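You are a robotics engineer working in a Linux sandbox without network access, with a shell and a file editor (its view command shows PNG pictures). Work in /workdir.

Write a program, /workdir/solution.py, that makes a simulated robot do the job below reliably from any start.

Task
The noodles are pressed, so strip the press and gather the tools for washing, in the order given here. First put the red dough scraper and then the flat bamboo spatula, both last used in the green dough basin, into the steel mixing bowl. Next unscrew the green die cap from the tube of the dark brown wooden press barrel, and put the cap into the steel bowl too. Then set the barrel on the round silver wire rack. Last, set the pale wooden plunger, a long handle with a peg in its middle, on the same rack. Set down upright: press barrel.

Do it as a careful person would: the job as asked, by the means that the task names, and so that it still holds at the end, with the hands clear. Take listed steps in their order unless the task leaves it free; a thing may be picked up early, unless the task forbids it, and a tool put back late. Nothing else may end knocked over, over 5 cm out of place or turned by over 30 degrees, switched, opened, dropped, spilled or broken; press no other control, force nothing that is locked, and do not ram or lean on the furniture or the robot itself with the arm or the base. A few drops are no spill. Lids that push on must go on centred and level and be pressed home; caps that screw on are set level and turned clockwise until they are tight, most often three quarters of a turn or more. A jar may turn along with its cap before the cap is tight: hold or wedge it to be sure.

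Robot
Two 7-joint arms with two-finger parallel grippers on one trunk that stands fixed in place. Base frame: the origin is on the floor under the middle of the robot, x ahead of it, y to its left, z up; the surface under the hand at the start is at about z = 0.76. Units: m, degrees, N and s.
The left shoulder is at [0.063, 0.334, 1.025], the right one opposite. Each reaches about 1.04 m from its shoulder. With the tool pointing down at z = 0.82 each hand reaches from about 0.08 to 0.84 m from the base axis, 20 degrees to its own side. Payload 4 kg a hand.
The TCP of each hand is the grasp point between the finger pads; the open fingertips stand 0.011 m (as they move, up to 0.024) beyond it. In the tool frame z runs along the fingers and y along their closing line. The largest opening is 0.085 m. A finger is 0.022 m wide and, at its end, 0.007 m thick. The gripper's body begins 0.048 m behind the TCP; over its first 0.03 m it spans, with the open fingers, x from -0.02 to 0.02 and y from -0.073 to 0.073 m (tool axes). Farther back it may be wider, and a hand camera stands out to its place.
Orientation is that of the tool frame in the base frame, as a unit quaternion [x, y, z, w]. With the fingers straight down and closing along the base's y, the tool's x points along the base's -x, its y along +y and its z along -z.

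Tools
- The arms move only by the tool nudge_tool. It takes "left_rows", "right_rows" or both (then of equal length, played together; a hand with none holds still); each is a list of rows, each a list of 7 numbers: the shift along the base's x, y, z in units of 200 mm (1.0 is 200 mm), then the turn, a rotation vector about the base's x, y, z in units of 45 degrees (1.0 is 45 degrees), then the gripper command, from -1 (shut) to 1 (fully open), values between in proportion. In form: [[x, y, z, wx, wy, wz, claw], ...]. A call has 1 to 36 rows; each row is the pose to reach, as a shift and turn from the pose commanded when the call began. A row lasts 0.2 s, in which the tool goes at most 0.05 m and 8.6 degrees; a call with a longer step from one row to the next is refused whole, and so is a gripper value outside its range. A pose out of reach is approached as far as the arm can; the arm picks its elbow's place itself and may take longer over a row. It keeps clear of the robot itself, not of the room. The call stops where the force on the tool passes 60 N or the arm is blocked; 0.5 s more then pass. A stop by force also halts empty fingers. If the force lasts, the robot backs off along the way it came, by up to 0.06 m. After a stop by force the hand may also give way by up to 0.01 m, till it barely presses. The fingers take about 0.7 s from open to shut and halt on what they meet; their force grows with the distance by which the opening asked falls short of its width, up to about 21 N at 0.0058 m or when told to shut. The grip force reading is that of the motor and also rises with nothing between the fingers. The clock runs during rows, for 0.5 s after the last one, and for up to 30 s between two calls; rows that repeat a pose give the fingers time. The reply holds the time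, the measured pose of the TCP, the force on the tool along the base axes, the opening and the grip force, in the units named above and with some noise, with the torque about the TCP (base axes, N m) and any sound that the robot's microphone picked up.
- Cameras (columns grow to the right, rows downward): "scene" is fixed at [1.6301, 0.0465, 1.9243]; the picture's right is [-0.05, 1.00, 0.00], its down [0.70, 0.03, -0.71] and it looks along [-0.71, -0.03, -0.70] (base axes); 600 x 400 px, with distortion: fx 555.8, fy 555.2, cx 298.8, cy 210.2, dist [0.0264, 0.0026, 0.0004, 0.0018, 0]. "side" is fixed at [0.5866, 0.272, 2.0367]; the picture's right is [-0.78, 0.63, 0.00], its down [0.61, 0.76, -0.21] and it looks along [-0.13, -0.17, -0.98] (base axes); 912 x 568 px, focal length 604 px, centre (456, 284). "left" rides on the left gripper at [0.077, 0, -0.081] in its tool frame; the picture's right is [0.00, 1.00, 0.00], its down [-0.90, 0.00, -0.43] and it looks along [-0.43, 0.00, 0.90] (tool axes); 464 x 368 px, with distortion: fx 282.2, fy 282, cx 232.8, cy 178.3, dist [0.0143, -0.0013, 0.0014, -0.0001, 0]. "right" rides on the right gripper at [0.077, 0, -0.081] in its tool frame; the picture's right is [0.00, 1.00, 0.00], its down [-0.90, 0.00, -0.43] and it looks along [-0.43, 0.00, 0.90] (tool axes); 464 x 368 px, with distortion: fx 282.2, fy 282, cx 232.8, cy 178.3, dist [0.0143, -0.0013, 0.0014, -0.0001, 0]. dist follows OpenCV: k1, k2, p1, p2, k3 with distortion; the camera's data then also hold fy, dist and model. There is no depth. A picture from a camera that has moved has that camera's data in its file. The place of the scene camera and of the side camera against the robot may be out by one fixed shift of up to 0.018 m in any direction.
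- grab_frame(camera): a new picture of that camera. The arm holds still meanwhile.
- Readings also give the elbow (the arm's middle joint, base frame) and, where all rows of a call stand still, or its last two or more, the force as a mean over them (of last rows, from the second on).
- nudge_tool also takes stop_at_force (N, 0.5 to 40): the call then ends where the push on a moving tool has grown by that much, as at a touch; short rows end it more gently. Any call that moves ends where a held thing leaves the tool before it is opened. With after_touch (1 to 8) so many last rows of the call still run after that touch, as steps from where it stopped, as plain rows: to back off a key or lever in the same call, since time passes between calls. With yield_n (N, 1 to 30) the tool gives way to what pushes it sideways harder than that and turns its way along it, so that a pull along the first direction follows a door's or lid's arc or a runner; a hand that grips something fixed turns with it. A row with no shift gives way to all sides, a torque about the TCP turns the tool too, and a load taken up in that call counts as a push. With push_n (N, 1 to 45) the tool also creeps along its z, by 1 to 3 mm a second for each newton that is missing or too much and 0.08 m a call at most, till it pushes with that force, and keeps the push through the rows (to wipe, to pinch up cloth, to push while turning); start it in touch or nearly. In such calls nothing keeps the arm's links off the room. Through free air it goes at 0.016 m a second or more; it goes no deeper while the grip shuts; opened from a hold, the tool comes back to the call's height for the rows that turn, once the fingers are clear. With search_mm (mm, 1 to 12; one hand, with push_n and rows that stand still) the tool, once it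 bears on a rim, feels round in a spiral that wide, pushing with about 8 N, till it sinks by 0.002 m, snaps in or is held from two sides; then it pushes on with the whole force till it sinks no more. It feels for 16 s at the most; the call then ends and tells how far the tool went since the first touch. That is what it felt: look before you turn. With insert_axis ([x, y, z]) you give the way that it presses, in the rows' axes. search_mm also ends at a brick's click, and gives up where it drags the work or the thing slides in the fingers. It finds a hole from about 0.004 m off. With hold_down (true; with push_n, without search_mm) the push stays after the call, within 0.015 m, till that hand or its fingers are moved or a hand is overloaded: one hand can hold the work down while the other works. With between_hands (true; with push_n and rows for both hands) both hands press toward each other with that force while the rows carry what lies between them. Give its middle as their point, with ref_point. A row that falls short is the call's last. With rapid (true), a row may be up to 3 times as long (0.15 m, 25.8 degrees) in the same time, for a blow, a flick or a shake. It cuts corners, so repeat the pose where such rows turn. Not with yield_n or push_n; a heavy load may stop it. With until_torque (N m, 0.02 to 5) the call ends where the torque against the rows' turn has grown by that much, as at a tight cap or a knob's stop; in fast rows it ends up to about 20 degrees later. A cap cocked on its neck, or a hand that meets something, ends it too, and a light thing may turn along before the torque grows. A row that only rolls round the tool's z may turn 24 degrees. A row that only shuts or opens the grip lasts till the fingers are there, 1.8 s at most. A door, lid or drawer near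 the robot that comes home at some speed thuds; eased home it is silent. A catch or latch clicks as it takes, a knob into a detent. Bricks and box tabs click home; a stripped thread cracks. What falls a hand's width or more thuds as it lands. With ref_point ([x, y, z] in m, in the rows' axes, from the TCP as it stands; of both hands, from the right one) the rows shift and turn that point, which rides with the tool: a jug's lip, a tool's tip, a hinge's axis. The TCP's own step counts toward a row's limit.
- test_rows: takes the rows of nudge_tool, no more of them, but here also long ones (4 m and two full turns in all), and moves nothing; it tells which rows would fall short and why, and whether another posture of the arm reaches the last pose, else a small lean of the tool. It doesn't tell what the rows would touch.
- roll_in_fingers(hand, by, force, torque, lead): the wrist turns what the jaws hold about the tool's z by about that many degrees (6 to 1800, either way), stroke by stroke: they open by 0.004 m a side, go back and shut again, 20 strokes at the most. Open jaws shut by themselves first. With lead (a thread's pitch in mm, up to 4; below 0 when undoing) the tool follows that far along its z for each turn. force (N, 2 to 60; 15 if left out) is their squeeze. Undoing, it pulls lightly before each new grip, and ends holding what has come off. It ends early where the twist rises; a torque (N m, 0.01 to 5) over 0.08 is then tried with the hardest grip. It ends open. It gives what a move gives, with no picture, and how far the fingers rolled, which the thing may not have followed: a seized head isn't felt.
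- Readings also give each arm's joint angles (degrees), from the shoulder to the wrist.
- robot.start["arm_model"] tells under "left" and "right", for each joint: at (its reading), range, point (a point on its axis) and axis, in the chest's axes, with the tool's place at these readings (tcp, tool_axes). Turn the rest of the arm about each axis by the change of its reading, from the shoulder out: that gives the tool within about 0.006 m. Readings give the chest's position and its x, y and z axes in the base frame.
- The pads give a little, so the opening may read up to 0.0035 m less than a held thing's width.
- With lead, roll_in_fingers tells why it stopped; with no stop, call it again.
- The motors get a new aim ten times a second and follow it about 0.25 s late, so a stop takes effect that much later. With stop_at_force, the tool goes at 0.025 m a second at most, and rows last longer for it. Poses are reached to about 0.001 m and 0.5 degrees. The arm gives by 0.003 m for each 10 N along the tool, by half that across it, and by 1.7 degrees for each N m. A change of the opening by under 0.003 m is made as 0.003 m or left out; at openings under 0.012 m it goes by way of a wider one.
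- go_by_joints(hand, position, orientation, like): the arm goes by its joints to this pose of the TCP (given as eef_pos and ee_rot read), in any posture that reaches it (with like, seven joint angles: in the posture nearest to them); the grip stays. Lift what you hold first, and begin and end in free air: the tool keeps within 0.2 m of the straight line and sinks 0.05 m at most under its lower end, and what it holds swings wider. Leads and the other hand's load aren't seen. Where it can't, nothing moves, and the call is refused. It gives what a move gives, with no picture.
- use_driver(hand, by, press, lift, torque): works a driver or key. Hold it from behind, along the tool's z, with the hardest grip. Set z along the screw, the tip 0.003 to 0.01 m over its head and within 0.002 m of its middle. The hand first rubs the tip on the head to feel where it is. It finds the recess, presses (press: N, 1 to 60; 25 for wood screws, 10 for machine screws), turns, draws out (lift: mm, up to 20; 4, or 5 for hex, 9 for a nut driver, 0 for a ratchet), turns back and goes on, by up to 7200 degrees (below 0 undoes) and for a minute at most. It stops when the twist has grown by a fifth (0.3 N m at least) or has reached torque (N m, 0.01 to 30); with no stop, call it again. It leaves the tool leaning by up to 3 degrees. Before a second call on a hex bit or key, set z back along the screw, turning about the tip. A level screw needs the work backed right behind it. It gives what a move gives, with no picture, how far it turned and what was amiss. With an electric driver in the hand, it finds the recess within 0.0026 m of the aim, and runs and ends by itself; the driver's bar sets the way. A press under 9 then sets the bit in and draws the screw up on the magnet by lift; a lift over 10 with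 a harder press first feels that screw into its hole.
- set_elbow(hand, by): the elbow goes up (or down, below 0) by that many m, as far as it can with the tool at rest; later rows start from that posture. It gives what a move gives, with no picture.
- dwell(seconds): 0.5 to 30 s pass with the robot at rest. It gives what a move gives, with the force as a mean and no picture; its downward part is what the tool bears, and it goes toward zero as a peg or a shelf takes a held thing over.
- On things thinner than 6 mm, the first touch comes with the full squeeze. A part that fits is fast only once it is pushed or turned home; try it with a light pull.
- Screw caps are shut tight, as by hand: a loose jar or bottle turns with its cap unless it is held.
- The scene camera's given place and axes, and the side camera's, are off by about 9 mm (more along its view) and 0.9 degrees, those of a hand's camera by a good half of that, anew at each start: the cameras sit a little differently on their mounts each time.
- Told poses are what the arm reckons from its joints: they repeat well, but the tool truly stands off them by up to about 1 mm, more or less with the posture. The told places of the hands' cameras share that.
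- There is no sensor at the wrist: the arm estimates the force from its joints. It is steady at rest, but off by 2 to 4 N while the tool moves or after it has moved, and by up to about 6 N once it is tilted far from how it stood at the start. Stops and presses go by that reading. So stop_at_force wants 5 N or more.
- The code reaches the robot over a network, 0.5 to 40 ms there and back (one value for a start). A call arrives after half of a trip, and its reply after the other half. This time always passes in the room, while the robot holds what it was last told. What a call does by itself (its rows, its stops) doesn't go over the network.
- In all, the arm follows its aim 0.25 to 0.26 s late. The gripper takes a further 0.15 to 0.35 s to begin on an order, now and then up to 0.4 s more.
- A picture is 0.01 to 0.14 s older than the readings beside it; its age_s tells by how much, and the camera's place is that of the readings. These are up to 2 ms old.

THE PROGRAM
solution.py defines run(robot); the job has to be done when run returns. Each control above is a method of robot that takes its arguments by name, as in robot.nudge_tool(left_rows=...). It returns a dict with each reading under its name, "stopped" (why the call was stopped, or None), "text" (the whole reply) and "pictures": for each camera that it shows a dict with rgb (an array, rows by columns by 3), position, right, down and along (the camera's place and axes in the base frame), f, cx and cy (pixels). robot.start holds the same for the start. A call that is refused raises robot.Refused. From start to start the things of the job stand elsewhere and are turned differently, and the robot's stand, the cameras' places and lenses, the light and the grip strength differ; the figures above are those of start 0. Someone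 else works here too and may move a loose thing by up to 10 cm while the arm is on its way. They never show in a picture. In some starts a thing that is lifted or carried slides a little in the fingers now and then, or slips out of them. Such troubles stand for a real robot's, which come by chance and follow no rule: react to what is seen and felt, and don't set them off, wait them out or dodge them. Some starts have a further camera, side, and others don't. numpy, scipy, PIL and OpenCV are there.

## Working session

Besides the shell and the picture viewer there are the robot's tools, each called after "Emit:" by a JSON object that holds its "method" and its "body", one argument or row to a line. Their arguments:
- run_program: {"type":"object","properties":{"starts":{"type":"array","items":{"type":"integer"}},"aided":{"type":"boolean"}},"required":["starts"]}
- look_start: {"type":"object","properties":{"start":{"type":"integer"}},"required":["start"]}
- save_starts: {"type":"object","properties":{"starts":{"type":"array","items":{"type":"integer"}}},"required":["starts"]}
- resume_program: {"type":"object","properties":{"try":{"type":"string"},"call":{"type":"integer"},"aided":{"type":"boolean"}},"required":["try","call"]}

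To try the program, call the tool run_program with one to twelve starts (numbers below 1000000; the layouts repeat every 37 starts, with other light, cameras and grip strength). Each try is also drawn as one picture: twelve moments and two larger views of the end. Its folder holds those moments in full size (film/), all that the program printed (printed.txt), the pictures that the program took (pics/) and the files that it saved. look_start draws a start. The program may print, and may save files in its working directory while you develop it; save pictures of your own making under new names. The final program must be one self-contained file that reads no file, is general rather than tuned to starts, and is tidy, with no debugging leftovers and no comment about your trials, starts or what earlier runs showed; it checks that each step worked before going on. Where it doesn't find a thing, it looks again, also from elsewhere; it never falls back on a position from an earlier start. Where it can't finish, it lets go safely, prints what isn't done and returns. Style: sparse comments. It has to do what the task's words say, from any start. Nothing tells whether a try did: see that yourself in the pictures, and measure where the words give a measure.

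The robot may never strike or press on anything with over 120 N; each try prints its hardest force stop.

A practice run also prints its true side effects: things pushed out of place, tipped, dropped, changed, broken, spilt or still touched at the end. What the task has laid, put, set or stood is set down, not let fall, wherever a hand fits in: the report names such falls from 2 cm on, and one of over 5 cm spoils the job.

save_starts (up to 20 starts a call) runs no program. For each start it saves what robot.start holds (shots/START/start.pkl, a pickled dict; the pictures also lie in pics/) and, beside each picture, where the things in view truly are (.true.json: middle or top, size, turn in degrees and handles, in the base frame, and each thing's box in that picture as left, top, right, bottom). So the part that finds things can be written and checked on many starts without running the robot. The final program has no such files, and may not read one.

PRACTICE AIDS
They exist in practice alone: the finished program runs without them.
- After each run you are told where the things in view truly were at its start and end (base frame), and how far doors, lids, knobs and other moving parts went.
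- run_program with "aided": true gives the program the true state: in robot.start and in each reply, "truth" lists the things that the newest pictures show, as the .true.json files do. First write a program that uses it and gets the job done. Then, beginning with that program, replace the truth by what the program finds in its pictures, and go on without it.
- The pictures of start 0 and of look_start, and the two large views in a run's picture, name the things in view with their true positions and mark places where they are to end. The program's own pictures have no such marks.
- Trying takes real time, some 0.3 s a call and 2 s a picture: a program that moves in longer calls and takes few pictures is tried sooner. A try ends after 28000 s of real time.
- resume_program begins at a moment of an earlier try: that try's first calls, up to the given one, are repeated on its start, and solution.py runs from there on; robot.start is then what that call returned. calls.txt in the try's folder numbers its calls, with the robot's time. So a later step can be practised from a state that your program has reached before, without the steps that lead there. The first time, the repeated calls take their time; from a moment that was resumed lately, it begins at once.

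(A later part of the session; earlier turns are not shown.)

Emit:
{"method": "run_program", "body": {
  "starts": [5,8,32,12,16,18,21,24,29,30,13,10],
  "aided": true
}}

```text
start 5: the program ran to its end; ended at 375 s after 218 calls; force stops 0; side effects: none; picture: runs/011_start5/film.png
truly, at the start (base frame, m): dough scraper middle [0.48, 0.438, 0.86], turned -142.0 degrees; steel mixing bowl middle [0.39, 0.05, 0.822], turned -90.0 degrees; bamboo spatula middle [0.307, 0.361, 0.855], turned 99.0 degrees; noodle press barrel middle [0.583, -0.206, 0.807], turned 175.0 degrees; die cap middle [0.583, -0.206, 0.851], turned 175.0 degrees; steaming rack top [0.503, -0.546, 0.81], turned 78.0 degrees; noodle press plunger middle [0.904, -0.153, 0.817], turned 0.0 degrees; steaming rack middle [0.503, -0.546, 0.786], turned 78.0 degrees; dough basin middle [0.4, 0.393, 0.835], turned -90.0 degrees; cassava dough middle [0.397, 0.386, 0.809]
truly, at the end (base frame, m): dough scraper middle [0.414, 0.057, 0.773], turned 83.0 degrees; steel mixing bowl middle [0.39, 0.052, 0.822], turned -90.0 degrees; bamboo spatula middle [0.382, 0.057, 0.808], turned 79.0 degrees; noodle press barrel middle [0.451, -0.533, 0.857], turned 77.0 degrees; die cap middle [0.358, 0.052, 0.77], turned -27.0 degrees; steaming rack top [0.503, -0.546, 0.81], turned 78.0 degrees; noodle press plunger middle [0.556, -0.559, 0.867], turned -103.0 degrees; dough basin middle [0.4, 0.393, 0.835], turned -90.0 degrees; steaming rack middle [0.503, -0.546, 0.786], turned 78.0 degrees; cassava dough middle [0.397, 0.386, 0.809]
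Trying again: the spatula has moved
All done.
calls 218 end; cpu 25 s

start 8: the program ran to its end; ended at 442 s after 278 calls; force stops 0; side effects: none; picture: runs/011_start8/film.png
truly, at the start (base frame, m): dough scraper middle [0.53, 0.488, 0.86], turned -142.0 degrees; steel mixing bowl middle [0.44, 0.1, 0.822], turned -90.0 degrees; bamboo spatula middle [0.357, 0.411, 0.855], turned 99.0 degrees; noodle press barrel middle [0.399, -0.244, 0.807], turned -177.0 degrees; die cap middle [0.399, -0.244, 0.851], turned -177.0 degrees; steaming rack top [0.6, -0.5, 0.81], turned -90.0 degrees; noodle press plunger middle [0.901, -0.153, 0.817], turned -126.0 degrees; dough basin middle [0.45, 0.443, 0.835], turned -90.0 degrees; cassava dough middle [0.447, 0.436, 0.809]
truly, at the end (base frame, m): dough scraper middle [0.461, 0.105, 0.773], turned 83.0 degrees; steel mixing bowl middle [0.44, 0.1, 0.822], turned -90.0 degrees; bamboo spatula middle [0.435, 0.1, 0.805], turned 81.0 degrees; noodle press barrel middle [0.553, -0.527, 0.857], turned 115.0 degrees; die cap middle [0.406, 0.098, 0.77], turned -28.0 degrees; steaming rack top [0.6, -0.5, 0.81], turned -90.0 degrees; noodle press plunger middle [0.65, -0.478, 0.867], turned 117.0 degrees; dough basin middle [0.45, 0.443, 0.835], turned -90.0 degrees; cassava dough middle [0.446, 0.436, 0.808]; steaming rack middle [0.6, -0.5, 0.786], turned -90.0 degrees
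Trying again: the fingers missed the spatula
Trying again: the fingers missed the spatula
Trying again: the fingers missed the spatula
All done.
calls 278 end; cpu 31 s

start 32: the program ran to its end; ended at 352 s after 207 calls; force stops 0; side effects: none; picture: runs/011_start32/film.png
truly, at the start (base frame, m): dough scraper middle [0.63, 0.538, 0.86], turned -142.0 degrees; steel mixing bowl middle [0.54, 0.15, 0.822], turned -90.0 degrees; bamboo spatula middle [0.457, 0.461, 0.855], turned 99.0 degrees; noodle press barrel middle [0.6, -0.13, 0.807], turned 0.0 degrees; die cap middle [0.6, -0.13, 0.851], turned 0.0 degrees; steaming rack top [0.689, -0.412, 0.81], turned -13.0 degrees; noodle press plunger middle [0.996, -0.03, 0.817], turned -167.0 degrees; dough basin middle [0.55, 0.493, 0.835], turned -90.0 degrees; cassava dough middle [0.547, 0.486, 0.809]
truly, at the end (base frame, m): dough scraper middle [0.558, 0.14, 0.773], turned -93.0 degrees; steel mixing bowl middle [0.54, 0.15, 0.822], turned -90.0 degrees; bamboo spatula middle [0.56, 0.148, 0.807], turned 87.0 degrees; noodle press barrel middle [0.636, -0.426, 0.857], turned -76.0 degrees; die cap middle [0.512, 0.133, 0.77], turned -178.0 degrees; steaming rack top [0.689, -0.412, 0.81], turned -13.0 degrees; noodle press plunger middle [0.742, -0.36, 0.867], turned 131.0 degrees; dough basin middle [0.55, 0.493, 0.835], turned -90.0 degrees; cassava dough middle [0.547, 0.486, 0.809]
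All done.
calls 207 end; cpu 26 s

start 12: the program ran to its end; ended at 355 s after 203 calls; force stops 0; side effects: none; picture: runs/011_start12/film.png
truly, at the start (base frame, m): dough scraper middle [0.43, 0.488, 0.86], turned -142.0 degrees; steel mixing bowl middle [0.34, 0.1, 0.822], turned -90.0 degrees; bamboo spatula middle [0.257, 0.411, 0.855], turned 99.0 degrees; noodle press barrel middle [0.5, -0.187, 0.807], turned 8.0 degrees; die cap middle [0.5, -0.187, 0.851], turned 8.0 degrees; steaming rack top [0.555, -0.538, 0.81], turned 177.0 degrees; noodle press plunger middle [0.723, -0.133, 0.817], turned -93.0 degrees
truly, at the end (base frame, m): dough scraper middle [0.365, 0.1, 0.773], turned 103.0 degrees; steel mixing bowl middle [0.346, 0.089, 0.822], turned -95.0 degrees; bamboo spatula middle [0.348, 0.098, 0.804], turned 88.0 degrees; noodle press barrel middle [0.499, -0.548, 0.857], turned -81.0 degrees; die cap middle [0.316, 0.083, 0.77], turned 170.0 degrees; steaming rack top [0.555, -0.538, 0.81], turned 177.0 degrees; noodle press plunger middle [0.609, -0.531, 0.867], turned -81.0 degrees; dough basin middle [0.35, 0.443, 0.835], turned -90.0 degrees; cassava dough middle [0.347, 0.436, 0.809]; steaming rack middle [0.555, -0.538, 0.786], turned 177.0 degrees
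All done.
calls 203 end; cpu 25 s

start 16: the program ran to its end; ended at 347 s after 205 calls; force stops 0; side effects: none; picture: runs/011_start16/film.png
truly, at the start (base frame, m): dough scraper middle [0.53, 0.488, 0.86], turned -142.0 degrees; steel mixing bowl middle [0.44, 0.1, 0.822], turned -90.0 degrees; bamboo spatula middle [0.357, 0.411, 0.855], turned 99.0 degrees; noodle press barrel middle [0.575, -0.129, 0.807], turned 8.0 degrees; die cap middle [0.575, -0.129, 0.851], turned 8.0 degrees; steaming rack top [0.573, -0.476, 0.81], turned -79.0 degrees; noodle press plunger middle [0.993, -0.193, 0.817], turned 43.0 degrees; dough basin middle [0.45, 0.443, 0.835], turned -90.0 degrees; steaming rack middle [0.573, -0.476, 0.786], turned -79.0 degrees
truly, at the end (base frame, m): dough scraper middle [0.462, 0.106, 0.773], turned 90.0 degrees; steel mixing bowl middle [0.44, 0.1, 0.822], turned -90.0 degrees; bamboo spatula middle [0.438, 0.101, 0.804], turned 91.0 degrees; noodle press barrel middle [0.518, -0.474, 0.857], turned -93.0 degrees; die cap middle [0.406, 0.1, 0.77], turned 171.0 degrees; steaming rack top [0.573, -0.476, 0.81], turned -79.0 degrees; noodle press plunger middle [0.629, -0.481, 0.867], turned 87.0 degrees; dough basin middle [0.45, 0.443, 0.835], turned -90.0 degrees; cassava dough middle [0.447, 0.436, 0.809]; steaming rack middle [0.573, -0.476, 0.786], turned -79.0 degrees
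All done.
calls 205 end; cpu 25 s

start 18: the program ran to its end; ended at 377 s after 224 calls; force stops 0; side effects: none; picture: runs/011_start18/film.png
truly, at the start (base frame, m): dough scraper middle [0.58, 0.438, 0.86], turned -142.0 degrees; steel mixing bowl middle [0.49, 0.05, 0.822], turned -90.0 degrees; bamboo spatula middle [0.407, 0.361, 0.855], turned 99.0 degrees; noodle press barrel middle [0.644, -0.228, 0.807], turned -175.0 degrees; die cap middle [0.644, -0.228, 0.851], turned -175.0 degrees; steaming rack top [0.524, -0.59, 0.81], turned 172.0 degrees; noodle press plunger middle [0.926, -0.078, 0.817], turned 118.0 degrees; dough basin middle [0.5, 0.393, 0.835], turned -90.0 degrees; cassava dough middle [0.497, 0.386, 0.809]; top mesh mat of the pile middle [0.785, 0.229, 0.765], its own corners [[0.668, 0.366, 0.765], [0.675, 0.117, 0.764], [0.915, 0.118, 0.764], [0.952, 0.331, 0.765]], 100% lying open
truly, at the end (base frame, m): dough scraper middle [0.511, 0.056, 0.773], turned 83.0 degrees; steel mixing bowl middle [0.49, 0.05, 0.822], turned -90.0 degrees; bamboo spatula middle [0.487, 0.05, 0.805], turned 80.0 degrees; noodle press barrel middle [0.474, -0.568, 0.857], turned 71.0 degrees; die cap middle [0.457, 0.052, 0.77], turned -21.0 degrees; steaming rack top [0.524, -0.59, 0.81], turned 172.0 degrees; noodle press plunger middle [0.577, -0.604, 0.867], turned 71.0 degrees; dough basin middle [0.5, 0.393, 0.835], turned -90.0 degrees; cassava dough middle [0.497, 0.386, 0.809]; steaming rack middle [0.524, -0.59, 0.786], turned 172.0 degrees
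All done.
calls 224 end; cpu 27 s

start 21: the program ran to its end; ended at 377 s after 220 calls; force stops 0; side effects: none; picture: runs/011_start21/film.png
truly, at the start (base frame, m): dough scraper middle [0.53, 0.488, 0.86], turned -142.0 degrees; steel mixing bowl middle [0.44, 0.1, 0.822], turned -90.0 degrees; bamboo spatula middle [0.357, 0.411, 0.855], turned 99.0 degrees; noodle press barrel middle [0.618, -0.163, 0.807], turned -156.0 degrees; die cap middle [0.618, -0.163, 0.851], turned -156.0 degrees; steaming rack top [0.653, -0.539, 0.81], turned 7.0 degrees; noodle press plunger middle [0.908, -0.046, 0.817], turned -36.0 degrees; dough basin middle [0.45, 0.443, 0.835], turned -90.0 degrees; cassava dough middle [0.447, 0.436, 0.809]; steaming rack middle [0.653, -0.539, 0.786], turned 7.0 degrees
truly, at the end (base frame, m): dough scraper middle [0.461, 0.105, 0.773], turned 82.0 degrees; steel mixing bowl middle [0.44, 0.1, 0.822], turned -90.0 degrees; bamboo spatula middle [0.438, 0.099, 0.805], turned 77.0 degrees; noodle press barrel middle [0.597, -0.547, 0.857], turned 95.0 degrees; die cap middle [0.407, 0.1, 0.77], turned -24.0 degrees; steaming rack top [0.653, -0.539, 0.81], turned 7.0 degrees; noodle press plunger middle [0.659, -0.098, 0.817], turned -36.0 degrees; dough basin middle [0.45, 0.443, 0.835], turned -90.0 degrees; cassava dough middle [0.447, 0.436, 0.809]; steaming rack middle [0.653, -0.539, 0.786], turned 7.0 degrees
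Trying again: there is no way to stand the plunger
Trying again: there is no way to stand the plunger
Trying again: there is no way to stand the plunger
Trying again: there is no way to stand the plunger
Trying again: there is no way to stand the plunger
Trying again: there is no way to stand the plunger
Trying again: there is no way to stand the plunger
Trying again: there is no way to stand the plunger
Trying again: there is no way to stand the plunger
Trying again: there is no way to stand the plunger
Trying again: there is no way to stand the plunger
Stopped: it failed too often. Not done: set the plunger on the rack.
calls 220 end; cpu 27 s

start 24: the program ran to its end; ended at 355 s after 205 calls; force stops 0; side effects: none; picture: runs/011_start24/film.png
truly, at the start (base frame, m): dough scraper middle [0.53, 0.588, 0.86], turned -142.0 degrees; steel mixing bowl middle [0.44, 0.2, 0.822], turned -90.0 degrees; bamboo spatula middle [0.357, 0.511, 0.855], turned 99.0 degrees; noodle press barrel middle [0.569, -0.056, 0.807], turned -13.0 degrees; die cap middle [0.569, -0.056, 0.851], turned -13.0 degrees; steaming rack top [0.655, -0.453, 0.81], turned 3.0 degrees; noodle press plunger middle [0.907, -0.058, 0.817], turned 32.0 degrees
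truly, at the end (base frame, m): dough scraper middle [0.462, 0.207, 0.773], turned 85.0 degrees; steel mixing bowl middle [0.44, 0.2, 0.822], turned -90.0 degrees; bamboo spatula middle [0.432, 0.198, 0.808], turned 84.0 degrees; noodle press barrel middle [0.601, -0.465, 0.857], turned -77.0 degrees; die cap middle [0.409, 0.2, 0.77], turned 137.0 degrees; steaming rack top [0.655, -0.453, 0.81], turned 3.0 degrees; noodle press plunger middle [0.709, -0.44, 0.867], turned -77.0 degrees; dough basin middle [0.45, 0.543, 0.835], turned -90.0 degrees; cassava dough middle [0.447, 0.536, 0.809]; steaming rack middle [0.655, -0.453, 0.786], turned 3.0 degrees
truly, parts that move: dial turns from 0 (shut) to 355 (open) degrees: 0 at the start, 0 to 0 on the way, 0 at the end
All done.
calls 205 end; cpu 25 s

start 29: the program ran to its end; ended at 399 s after 237 calls; force stops 0; side effects: none; picture: runs/011_start29/film.png
truly, at the start (base frame, m): dough scraper middle [0.429, 0.588, 0.86], turned -142.0 degrees; steel mixing bowl middle [0.34, 0.2, 0.822], turned -90.0 degrees; bamboo spatula middle [0.257, 0.511, 0.855], turned 99.0 degrees; noodle press barrel middle [0.491, -0.089, 0.807], turned -28.0 degrees; die cap middle [0.491, -0.089, 0.851], turned -28.0 degrees; steaming rack top [0.443, -0.431, 0.81], turned -86.0 degrees; noodle press plunger middle [0.905, -0.096, 0.817], turned -70.0 degrees
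truly, at the end (base frame, m): dough scraper middle [0.358, 0.209, 0.773], turned 87.0 degrees; steel mixing bowl middle [0.34, 0.2, 0.822], turned -89.0 degrees; bamboo spatula middle [0.357, 0.194, 0.806], turned 88.0 degrees; noodle press barrel middle [0.388, -0.421, 0.857], turned -98.0 degrees; die cap middle [0.305, 0.199, 0.77], turned 124.0 degrees; steaming rack top [0.443, -0.431, 0.81], turned -86.0 degrees; noodle press plunger middle [0.497, -0.439, 0.867], turned -98.0 degrees; dough basin middle [0.35, 0.543, 0.835], turned -90.0 degrees; cassava dough middle [0.347, 0.536, 0.809]; steaming rack middle [0.443, -0.431, 0.786], turned -86.0 degrees; raw noodle nest middle [0.457, -0.728, 0.77]
Trying again: the fingers missed the spatula
Trying again: there is no way to grip the spatula
Trying again: there is no way to grip the spatula
All done.
calls 237 end; cpu 28 s

start 30: the program ran to its end; ended at 365 s after 204 calls; force stops 0; side effects: none; picture: runs/011_start30/film.png
truly, at the start (base frame, m): dough scraper middle [0.43, 0.488, 0.86], turned -142.0 degrees; steel mixing bowl middle [0.34, 0.1, 0.822], turned -90.0 degrees; bamboo spatula middle [0.257, 0.411, 0.855], turned 99.0 degrees; noodle press barrel middle [0.47, -0.182, 0.807], turned 165.0 degrees; die cap middle [0.47, -0.182, 0.851], turned 165.0 degrees; steaming rack top [0.438, -0.513, 0.81], turned -166.0 degrees; noodle press plunger middle [0.878, -0.019, 0.817], turned -71.0 degrees; top mesh mat of the pile middle [0.635, 0.279, 0.765], its own corners [[0.518, 0.416, 0.765], [0.525, 0.167, 0.764], [0.765, 0.168, 0.764], [0.802, 0.381, 0.765]], 100% lying open; dough basin middle [0.35, 0.443, 0.835], turned -90.0 degrees; cassava dough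 middle [0.347, 0.436, 0.809]; mesh steaming mat middle [0.643, 0.343, 0.764], its own corners [[0.539, 0.486, 0.764], [0.505, 0.209, 0.763], [0.804, 0.227, 0.764], [0.801, 0.427, 0.764]], 100% lying open
truly, at the end (base frame, m): dough scraper middle [0.366, 0.091, 0.773], turned 80.0 degrees; steel mixing bowl middle [0.346, 0.09, 0.822], turned -96.0 degrees; bamboo spatula middle [0.35, 0.1, 0.803], turned 85.0 degrees; noodle press barrel middle [0.383, -0.509, 0.857], turned 84.0 degrees; die cap middle [0.314, 0.089, 0.775], turned -27.0 degrees; steaming rack top [0.438, -0.513, 0.81], turned -166.0 degrees; noodle press plunger middle [0.493, -0.52, 0.867], turned -96.0 degrees; dough basin middle [0.35, 0.443, 0.835], turned -90.0 degrees; steaming rack middle [0.438, -0.513, 0.786], turned -166.0 degrees; cassava dough middle [0.347, 0.436, 0.809]
All done.
calls 204 end; cpu 26 s

start 13: the program ran to its end; ended at 349 s after 205 calls; force stops 0; side effects: none; picture: runs/011_start13/film.png
truly, at the start (base frame, m): dough scraper middle [0.53, 0.488, 0.86], turned -142.0 degrees; steel mixing bowl middle [0.44, 0.1, 0.822], turned -90.0 degrees; bamboo spatula middle [0.357, 0.411, 0.855], turned 99.0 degrees; noodle press barrel middle [0.621, -0.139, 0.807], turned -10.0 degrees; die cap middle [0.621, -0.139, 0.851], turned -10.0 degrees; steaming rack top [0.468, -0.519, 0.81], turned -10.0 degrees; noodle press plunger middle [0.95, -0.242, 0.817], turned 13.0 degrees; dough basin middle [0.45, 0.443, 0.835], turned -90.0 degrees; steaming rack middle [0.468, -0.519, 0.786], turned -10.0 degrees; cassava dough middle [0.447, 0.436, 0.809]
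truly, at the end (base frame, m): dough scraper middle [0.461, 0.107, 0.773], turned 87.0 degrees; steel mixing bowl middle [0.44, 0.1, 0.822], turned -90.0 degrees; bamboo spatula middle [0.438, 0.101, 0.805], turned 83.0 degrees; noodle press barrel middle [0.418, -0.496, 0.857], turned -112.0 degrees; die cap middle [0.407, 0.101, 0.77], turned 152.0 degrees; steaming rack top [0.468, -0.519, 0.81], turned -10.0 degrees; noodle press plunger middle [0.518, -0.541, 0.867], turned 68.0 degrees; dough basin middle [0.45, 0.443, 0.835], turned -90.0 degrees; cassava dough middle [0.447, 0.436, 0.809]; steaming rack middle [0.468, -0.519, 0.786], turned -10.0 degrees
All done.
calls 205 end; cpu 24 s

start 10: the program ran to its end; ended at 378 s after 214 calls; force stops 0; side effects: none; picture: runs/011_start10/film.png
truly, at the start (base frame, m): dough scraper middle [0.58, 0.438, 0.86], turned -142.0 degrees; steel mixing bowl middle [0.49, 0.05, 0.822], turned -90.0 degrees; bamboo spatula middle [0.407, 0.361, 0.855], turned 99.0 degrees; noodle press barrel middle [0.638, -0.171, 0.807], turned -174.0 degrees; die cap middle [0.638, -0.171, 0.851], turned -174.0 degrees; steaming rack top [0.641, -0.519, 0.81], turned -178.0 degrees; noodle press plunger middle [0.928, -0.17, 0.817], turned 139.0 degrees
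truly, at the end (base frame, m): dough scraper middle [0.512, 0.058, 0.773], turned 84.0 degrees; steel mixing bowl middle [0.49, 0.05, 0.822], turned -90.0 degrees; bamboo spatula middle [0.483, 0.049, 0.804], turned 84.0 degrees; noodle press barrel middle [0.587, -0.52, 0.857], turned 90.0 degrees; die cap middle [0.457, 0.049, 0.77], turned 170.0 degrees; steaming rack top [0.641, -0.519, 0.81], turned -178.0 degrees; noodle press plunger middle [0.678, -0.171, 0.817], turned 139.0 degrees; dough basin middle [0.5, 0.393, 0.835], turned -90.0 degrees; cassava dough middle [0.497, 0.386, 0.809]; steaming rack middle [0.641, -0.519, 0.786], turned -178.0 degrees
Trying again: the spatula has moved
Trying again: there is no way to stand the plunger
Trying again: there is no way to stand the plunger
Trying again: there is no way to stand the plunger
Trying again: there is no way to stand the plunger
Trying again: there is no way to stand the plunger
Trying again: there is no way to stand the plunger
Trying again: there is no way to stand the plunger
Trying again: there is no way to stand the plunger
Trying again: there is no way to stand the plunger
Trying again: there is no way to stand the plunger
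Trying again: there is no way to stand the plunger
Stopped: it failed too often. Not done: set the plunger on the rack.
calls 214 end; cpu 26 s
```

```bash
cd /workdir; for s in 5 8 29 10; do echo == $s; grep -E '!!|>>|FAILED|moved|elbow|NO TOUCH|spatula|shut left|touch z 0.87' runs/011_start$s/debug.txt | grep -v "moved cap\|no way to stand\|moved scraper" | cut -c1-190; done; for s in 32 12 16 18 21 24 30 13; do echo == $s; grep -E '!!|FAILED|moved bowl|NO TOUCH' runs/011_start$s/debug.txt | cut -c1-250; done
```

```text
== 5
[45 73s]   shut left z 0.8732 slant 0 w 0.0215 [-32  30 -26 105  17  48 -39]
[64 102s] see spatula q 0.42 at [0.309 0.36  0.864] yaw 97 tilt 9 | err [ 2 -1  9] yaw -2 tilt 7
[66 111s] !! jump left [0.26 0.29 1.03] [  26.   -6.   -0.  117.   12.   79. -136.]
[66 111s]   elbow left [-80. -38. -60. 115. -17.  83. -79.] [  26.   -6.   -0.  117.   12.   79. -136.]
[71 115s] see spatula q 0.43 at [0.304 0.368 0.853] yaw 99 tilt 165 | err [-3  7 -2] yaw -0 tilt 7
[75 123s]   CHECK FAILED spatula q 0.42 diff 17  err [  1 -10  -2] yaw -0 tilt 7
[75 123s] >> Trying again: the spatula has moved
[83 135s] see spatula q 0.47 at [0.305 0.361 0.852] yaw 99 tilt 164 | err [-2  0 -3] yaw -0 tilt 7
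[87 142s]   check spatula q 0.42 diff 7  err [ 0 -7 -3] yaw -0 tilt 7
[89 146s]   touch z 0.8731 goal 0.8681 F [ 0.2 -0.9  4.6] w 0.0400
[91 149s]   shut left z 0.8756 slant 0 w 0.0209 [ 44  13  59 137 -18  38 110]
[108 170s] see spatula q 0.49 at [0.405 0.055 0.806] yaw 88 tilt 29 | err [-1 -3  0] yaw -0 tilt 15
[121 196s]   shut left z 0.7890 slant 25 w 0.0287 [ 72  55  19  76   9  36 116]
[139 263s] ~ moved spatula [0.406, 0.058, 0.806] 88.0 -> [0.382, 0.057, 0.808] 79.0 70
[217 372s] >> All done.
[218 375s] >> calls 218 end; cpu 25 s
== 8
[45 74s]   shut left z 0.8751 slant 0 w 0.0216 [-24  35  -8  92   6  53 -23]
[64 102s] see spatula q 0.40 at [0.363 0.415 0.881] yaw 96 tilt 128 | err [ 6  4 26] yaw -3 tilt 7
[70 108s] see spatula q 0.47 at [0.356 0.412 0.856] yaw 99 tilt 25 | err [-1  1  1] yaw -0 tilt 7
[74 114s]   check spatula q 0.36 diff 0  err [-1  1  1] yaw -1 tilt 7
[78 120s]   touch z 0.8799 goal 0.8699 F [ 2.6 -0.3  1.2] w 0.0400
[80 122s]   shut left z 0.8815 slant 25 w 0.0000 [-17  33  -4 102   4  71 -89]
[80 122s] >> Trying again: the fingers missed the spatula
[81 123s] ~ moved spatula [0.358, 0.411, 0.855] 98.0 -> [0.35, 0.411, 0.858] 101.0 23
[89 133s] see spatula q 0.50 at [0.35  0.411 0.859] yaw 101 tilt 151 | err [0 0 1] yaw -0 tilt 23
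[93 139s]   check spatula q 0.48 diff 1  err [0 1 1] yaw -1 tilt 23
[99 148s]   shut left z 0.8832 slant 29 w 0.0000 [-15  34  -2 100   3  75 -89]
[99 148s] >> Trying again: the fingers missed the spatula
[108 158s] see spatula q 0.50 at [0.35  0.41  0.858] yaw 101 tilt 3 | err [ 0 -1  0] yaw -0 tilt 21
[112 164s]   check spatula q 0.45 diff 1  err [-1 -1  0] yaw -0 tilt 21
[116 170s] ~ moved spatula [0.349, 0.412, 0.858] 101.0 -> [0.373, 0.424, 0.856] 111.0 179
[116 170s]   shut left z 0.8834 slant 0 w 0.0000 [-25  14 -10 126   4  40 -89]
[116 170s] >> Trying again: the fingers missed the spatula
[125 179s] see spatula q 0.68 at [0.369 0.431 0.855] yaw 111 tilt 8 | err [-4  7 -1] yaw -0 tilt 179
[129 184s]   check spatula q 0.66 diff 6  err [-2  0 -1] yaw -0 tilt 179
[131 188s]   touch z 0.8731 goal 0.8708 F [-1.2 -1.9  3.1] w 0.0404
[133 190s]   shut left z 0.8751 slant 0 w 0.0208 [-32  19 -18 122   8  40  78]
[150 210s] see spatula q 0.72 at [0.455 0.1   0.806] yaw 88 tilt 25 | err [-1  0  0] yaw -0 tilt 168
[181 258s]   shut left z 0.7886 slant 25 w 0.0288 [ 52  52 -35  95  72  52  65]
[199 325s] ~ moved spatula [0.456, 0.1, 0.806] 88.0 -> [0.435, 0.1, 0.805] 81.0 179
[277 438s] >> All done.
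[278 442s] >> calls 278 end; cpu 31 s
== 29
[46 76s]   shut left z 0.8749 slant 0 w 0.0215 [-50  32 -22 101  15  50 -16]
[61 104s] !! jump left [0.4  0.18 1.03] [22. 15. -2. 92.  0. 80.  1.]
[61 104s]   elbow left [-110.  -34.  -99.   90.  -29.   91.   38.] [22. 15. -2. 92.  0. 80.  1.]
[66 112s] see spatula q 0.37 at [0.255 0.51  0.844] yaw 99 tilt 5 | err [ -1  -1 -11] yaw -0 tilt 7
[72 120s] see spatula q 0.48 at [0.256 0.513 0.854] yaw 99 tilt 158 | err [ 0  2 -1] yaw -0 tilt 7
[76 124s]   check spatula q 0.47 diff 1  err [-1  1 -1] yaw -0 tilt 7
[78 128s]   touch z 0.8764 goal 0.8696 F [1.2 0.7 2.7] w 0.0403
[80 131s] ~ moved spatula [0.256, 0.512, 0.855] 99.0 -> [0.256, 0.508, 0.907] 100.0 90
[80 131s]   shut left z 0.8781 slant 0 w 0.0020 [-20  11  26 133  -7  38 -48]
[80 131s] >> Trying again: the fingers missed the spatula
[81 132s] ~ moved spatula [0.256, 0.508, 0.907] 100.0 -> [0.266, 0.517, 0.855] 98.0 8
[89 139s] see spatula q 0.45 at [0.264 0.518 0.855] yaw 99 tilt 147 | err [-2  1  0] yaw 1 tilt 8
[89 139s] >> Trying again: there is no way to grip the spatula
[95 146s] see spatula q 0.44 at [0.264 0.52  0.856] yaw 98 tilt 155 | err [-2  3  1] yaw 0 tilt 8
[95 146s] >> Trying again: there is no way to grip the spatula
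[101 153s] see spatula q 0.47 at [0.265 0.518 0.856] yaw 98 tilt 159 | err [-1  1  1] yaw 0 tilt 8
[105 158s]   check spatula q 0.43 diff 4  err [-2  5  1] yaw 0 tilt 8
[107 162s]   touch z 0.8728 goal 0.8712 F [ 1.9 -0.2  3.6] w 0.0400
[109 164s]   shut left z 0.8747 slant 0 w 0.0212 [-25  13  22 131  -8  37 -45]
[126 187s] see spatula q 0.52 at [0.357 0.194 0.806] yaw 88 tilt 19 | err [0 0 0] yaw -0 tilt 13
[139 214s]   shut left z 0.7890 slant 25 w 0.0287 [ 62  37   9 122  94   6  60]
[226 384s]   elbow right [ 41.  44.  78.  97. -31.  68. -57.] [ 16.  27.  28.  96.   3.  60. -90.]
[236 396s] >> All done.
[237 398s] >> calls 237 end; cpu 28 s
== 10
[46 76s]   shut left z 0.8727 slant 0 w 0.0216 [-18  39 -10  85   8  57 -33]
[65 105s] see spatula q 0.39 at [0.411 0.362 0.864] yaw 97 tilt 6 | err [4 1 9] yaw -2 tilt 7
[71 110s] see spatula q 0.42 at [0.408 0.36  0.858] yaw 98 tilt 13 | err [ 1 -1  3] yaw -1 tilt 7
[75 116s]   CHECK FAILED spatula q 0.42 diff 12  err [  2 -13   3] yaw -0 tilt 7
[75 116s] >> Trying again: the spatula has moved
[83 124s] see spatula q 0.45 at [0.408 0.363 0.854] yaw 99 tilt 162 | err [ 1  2 -1] yaw -0 tilt 7
[87 129s]   check spatula q 0.45 diff 2  err [-1  0 -1] yaw -0 tilt 7
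[89 133s]   touch z 0.8751 goal 0.8699 F [ 0.6 -1.5  2.8] w 0.0400
[91 135s]   shut left z 0.8768 slant 0 w 0.0209 [-52  38 -69 118  44  55  41]
[108 156s] see spatula q 0.50 at [0.506 0.05  0.804] yaw 88 tilt 2 | err [ 0  0 -2] yaw 0 tilt 12
[121 185s]   shut left z 0.7885 slant 25 w 0.0288 [ 38  69 -50  63  77  71  78]
[138 264s] ~ moved spatula [0.506, 0.05, 0.806] 88.0 -> [0.482, 0.049, 0.804] 84.0 5
[207 362s] >> Stopped: it failed too often. Not done: set the plunger on the rack.
[214 378s] >> calls 214 end; cpu 26 s
== 32
[174 299s] !! short right [ 0.983 -0.034  0.859] -> [ 0.983 -0.034  0.889] miss [ 1.  2. 11.] 0.4 deg [24. 73. 15. 42. -8.  1. -7.] []
[175 300s] !! short right [ 0.984 -0.032  0.9  ] -> [ 0.984 -0.032  1.05 ] miss [ -1.  -1. -10.] 0.4 deg [23. 64. 14. 35. -7. 16. -6.] []
[176 305s] !! jump right [ 0.63 -0.04  1.05] [ 23.  22.  -4. 117.   2. -26.   1.]
== 12
[60 103s] !! jump left [0.4  0.07 1.03] [36. 22. -1. 82.  0. 82.  1.]
[85 142s] ~ moved bowl [0.34, 0.1, 0.822] -90.0 -> [0.346, 0.089, 0.822] -95.0 0
== 16
== 18
== 21
== 24
== 30
[58 101s] !! jump left [0.28 0.08 1.03] [ 47.  -5.  -4. 117.   4.  54. -14.]
[85 145s] ~ moved bowl [0.34, 0.1, 0.822] -90.0 -> [0.346, 0.09, 0.822] -96.0 0
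== 13
```

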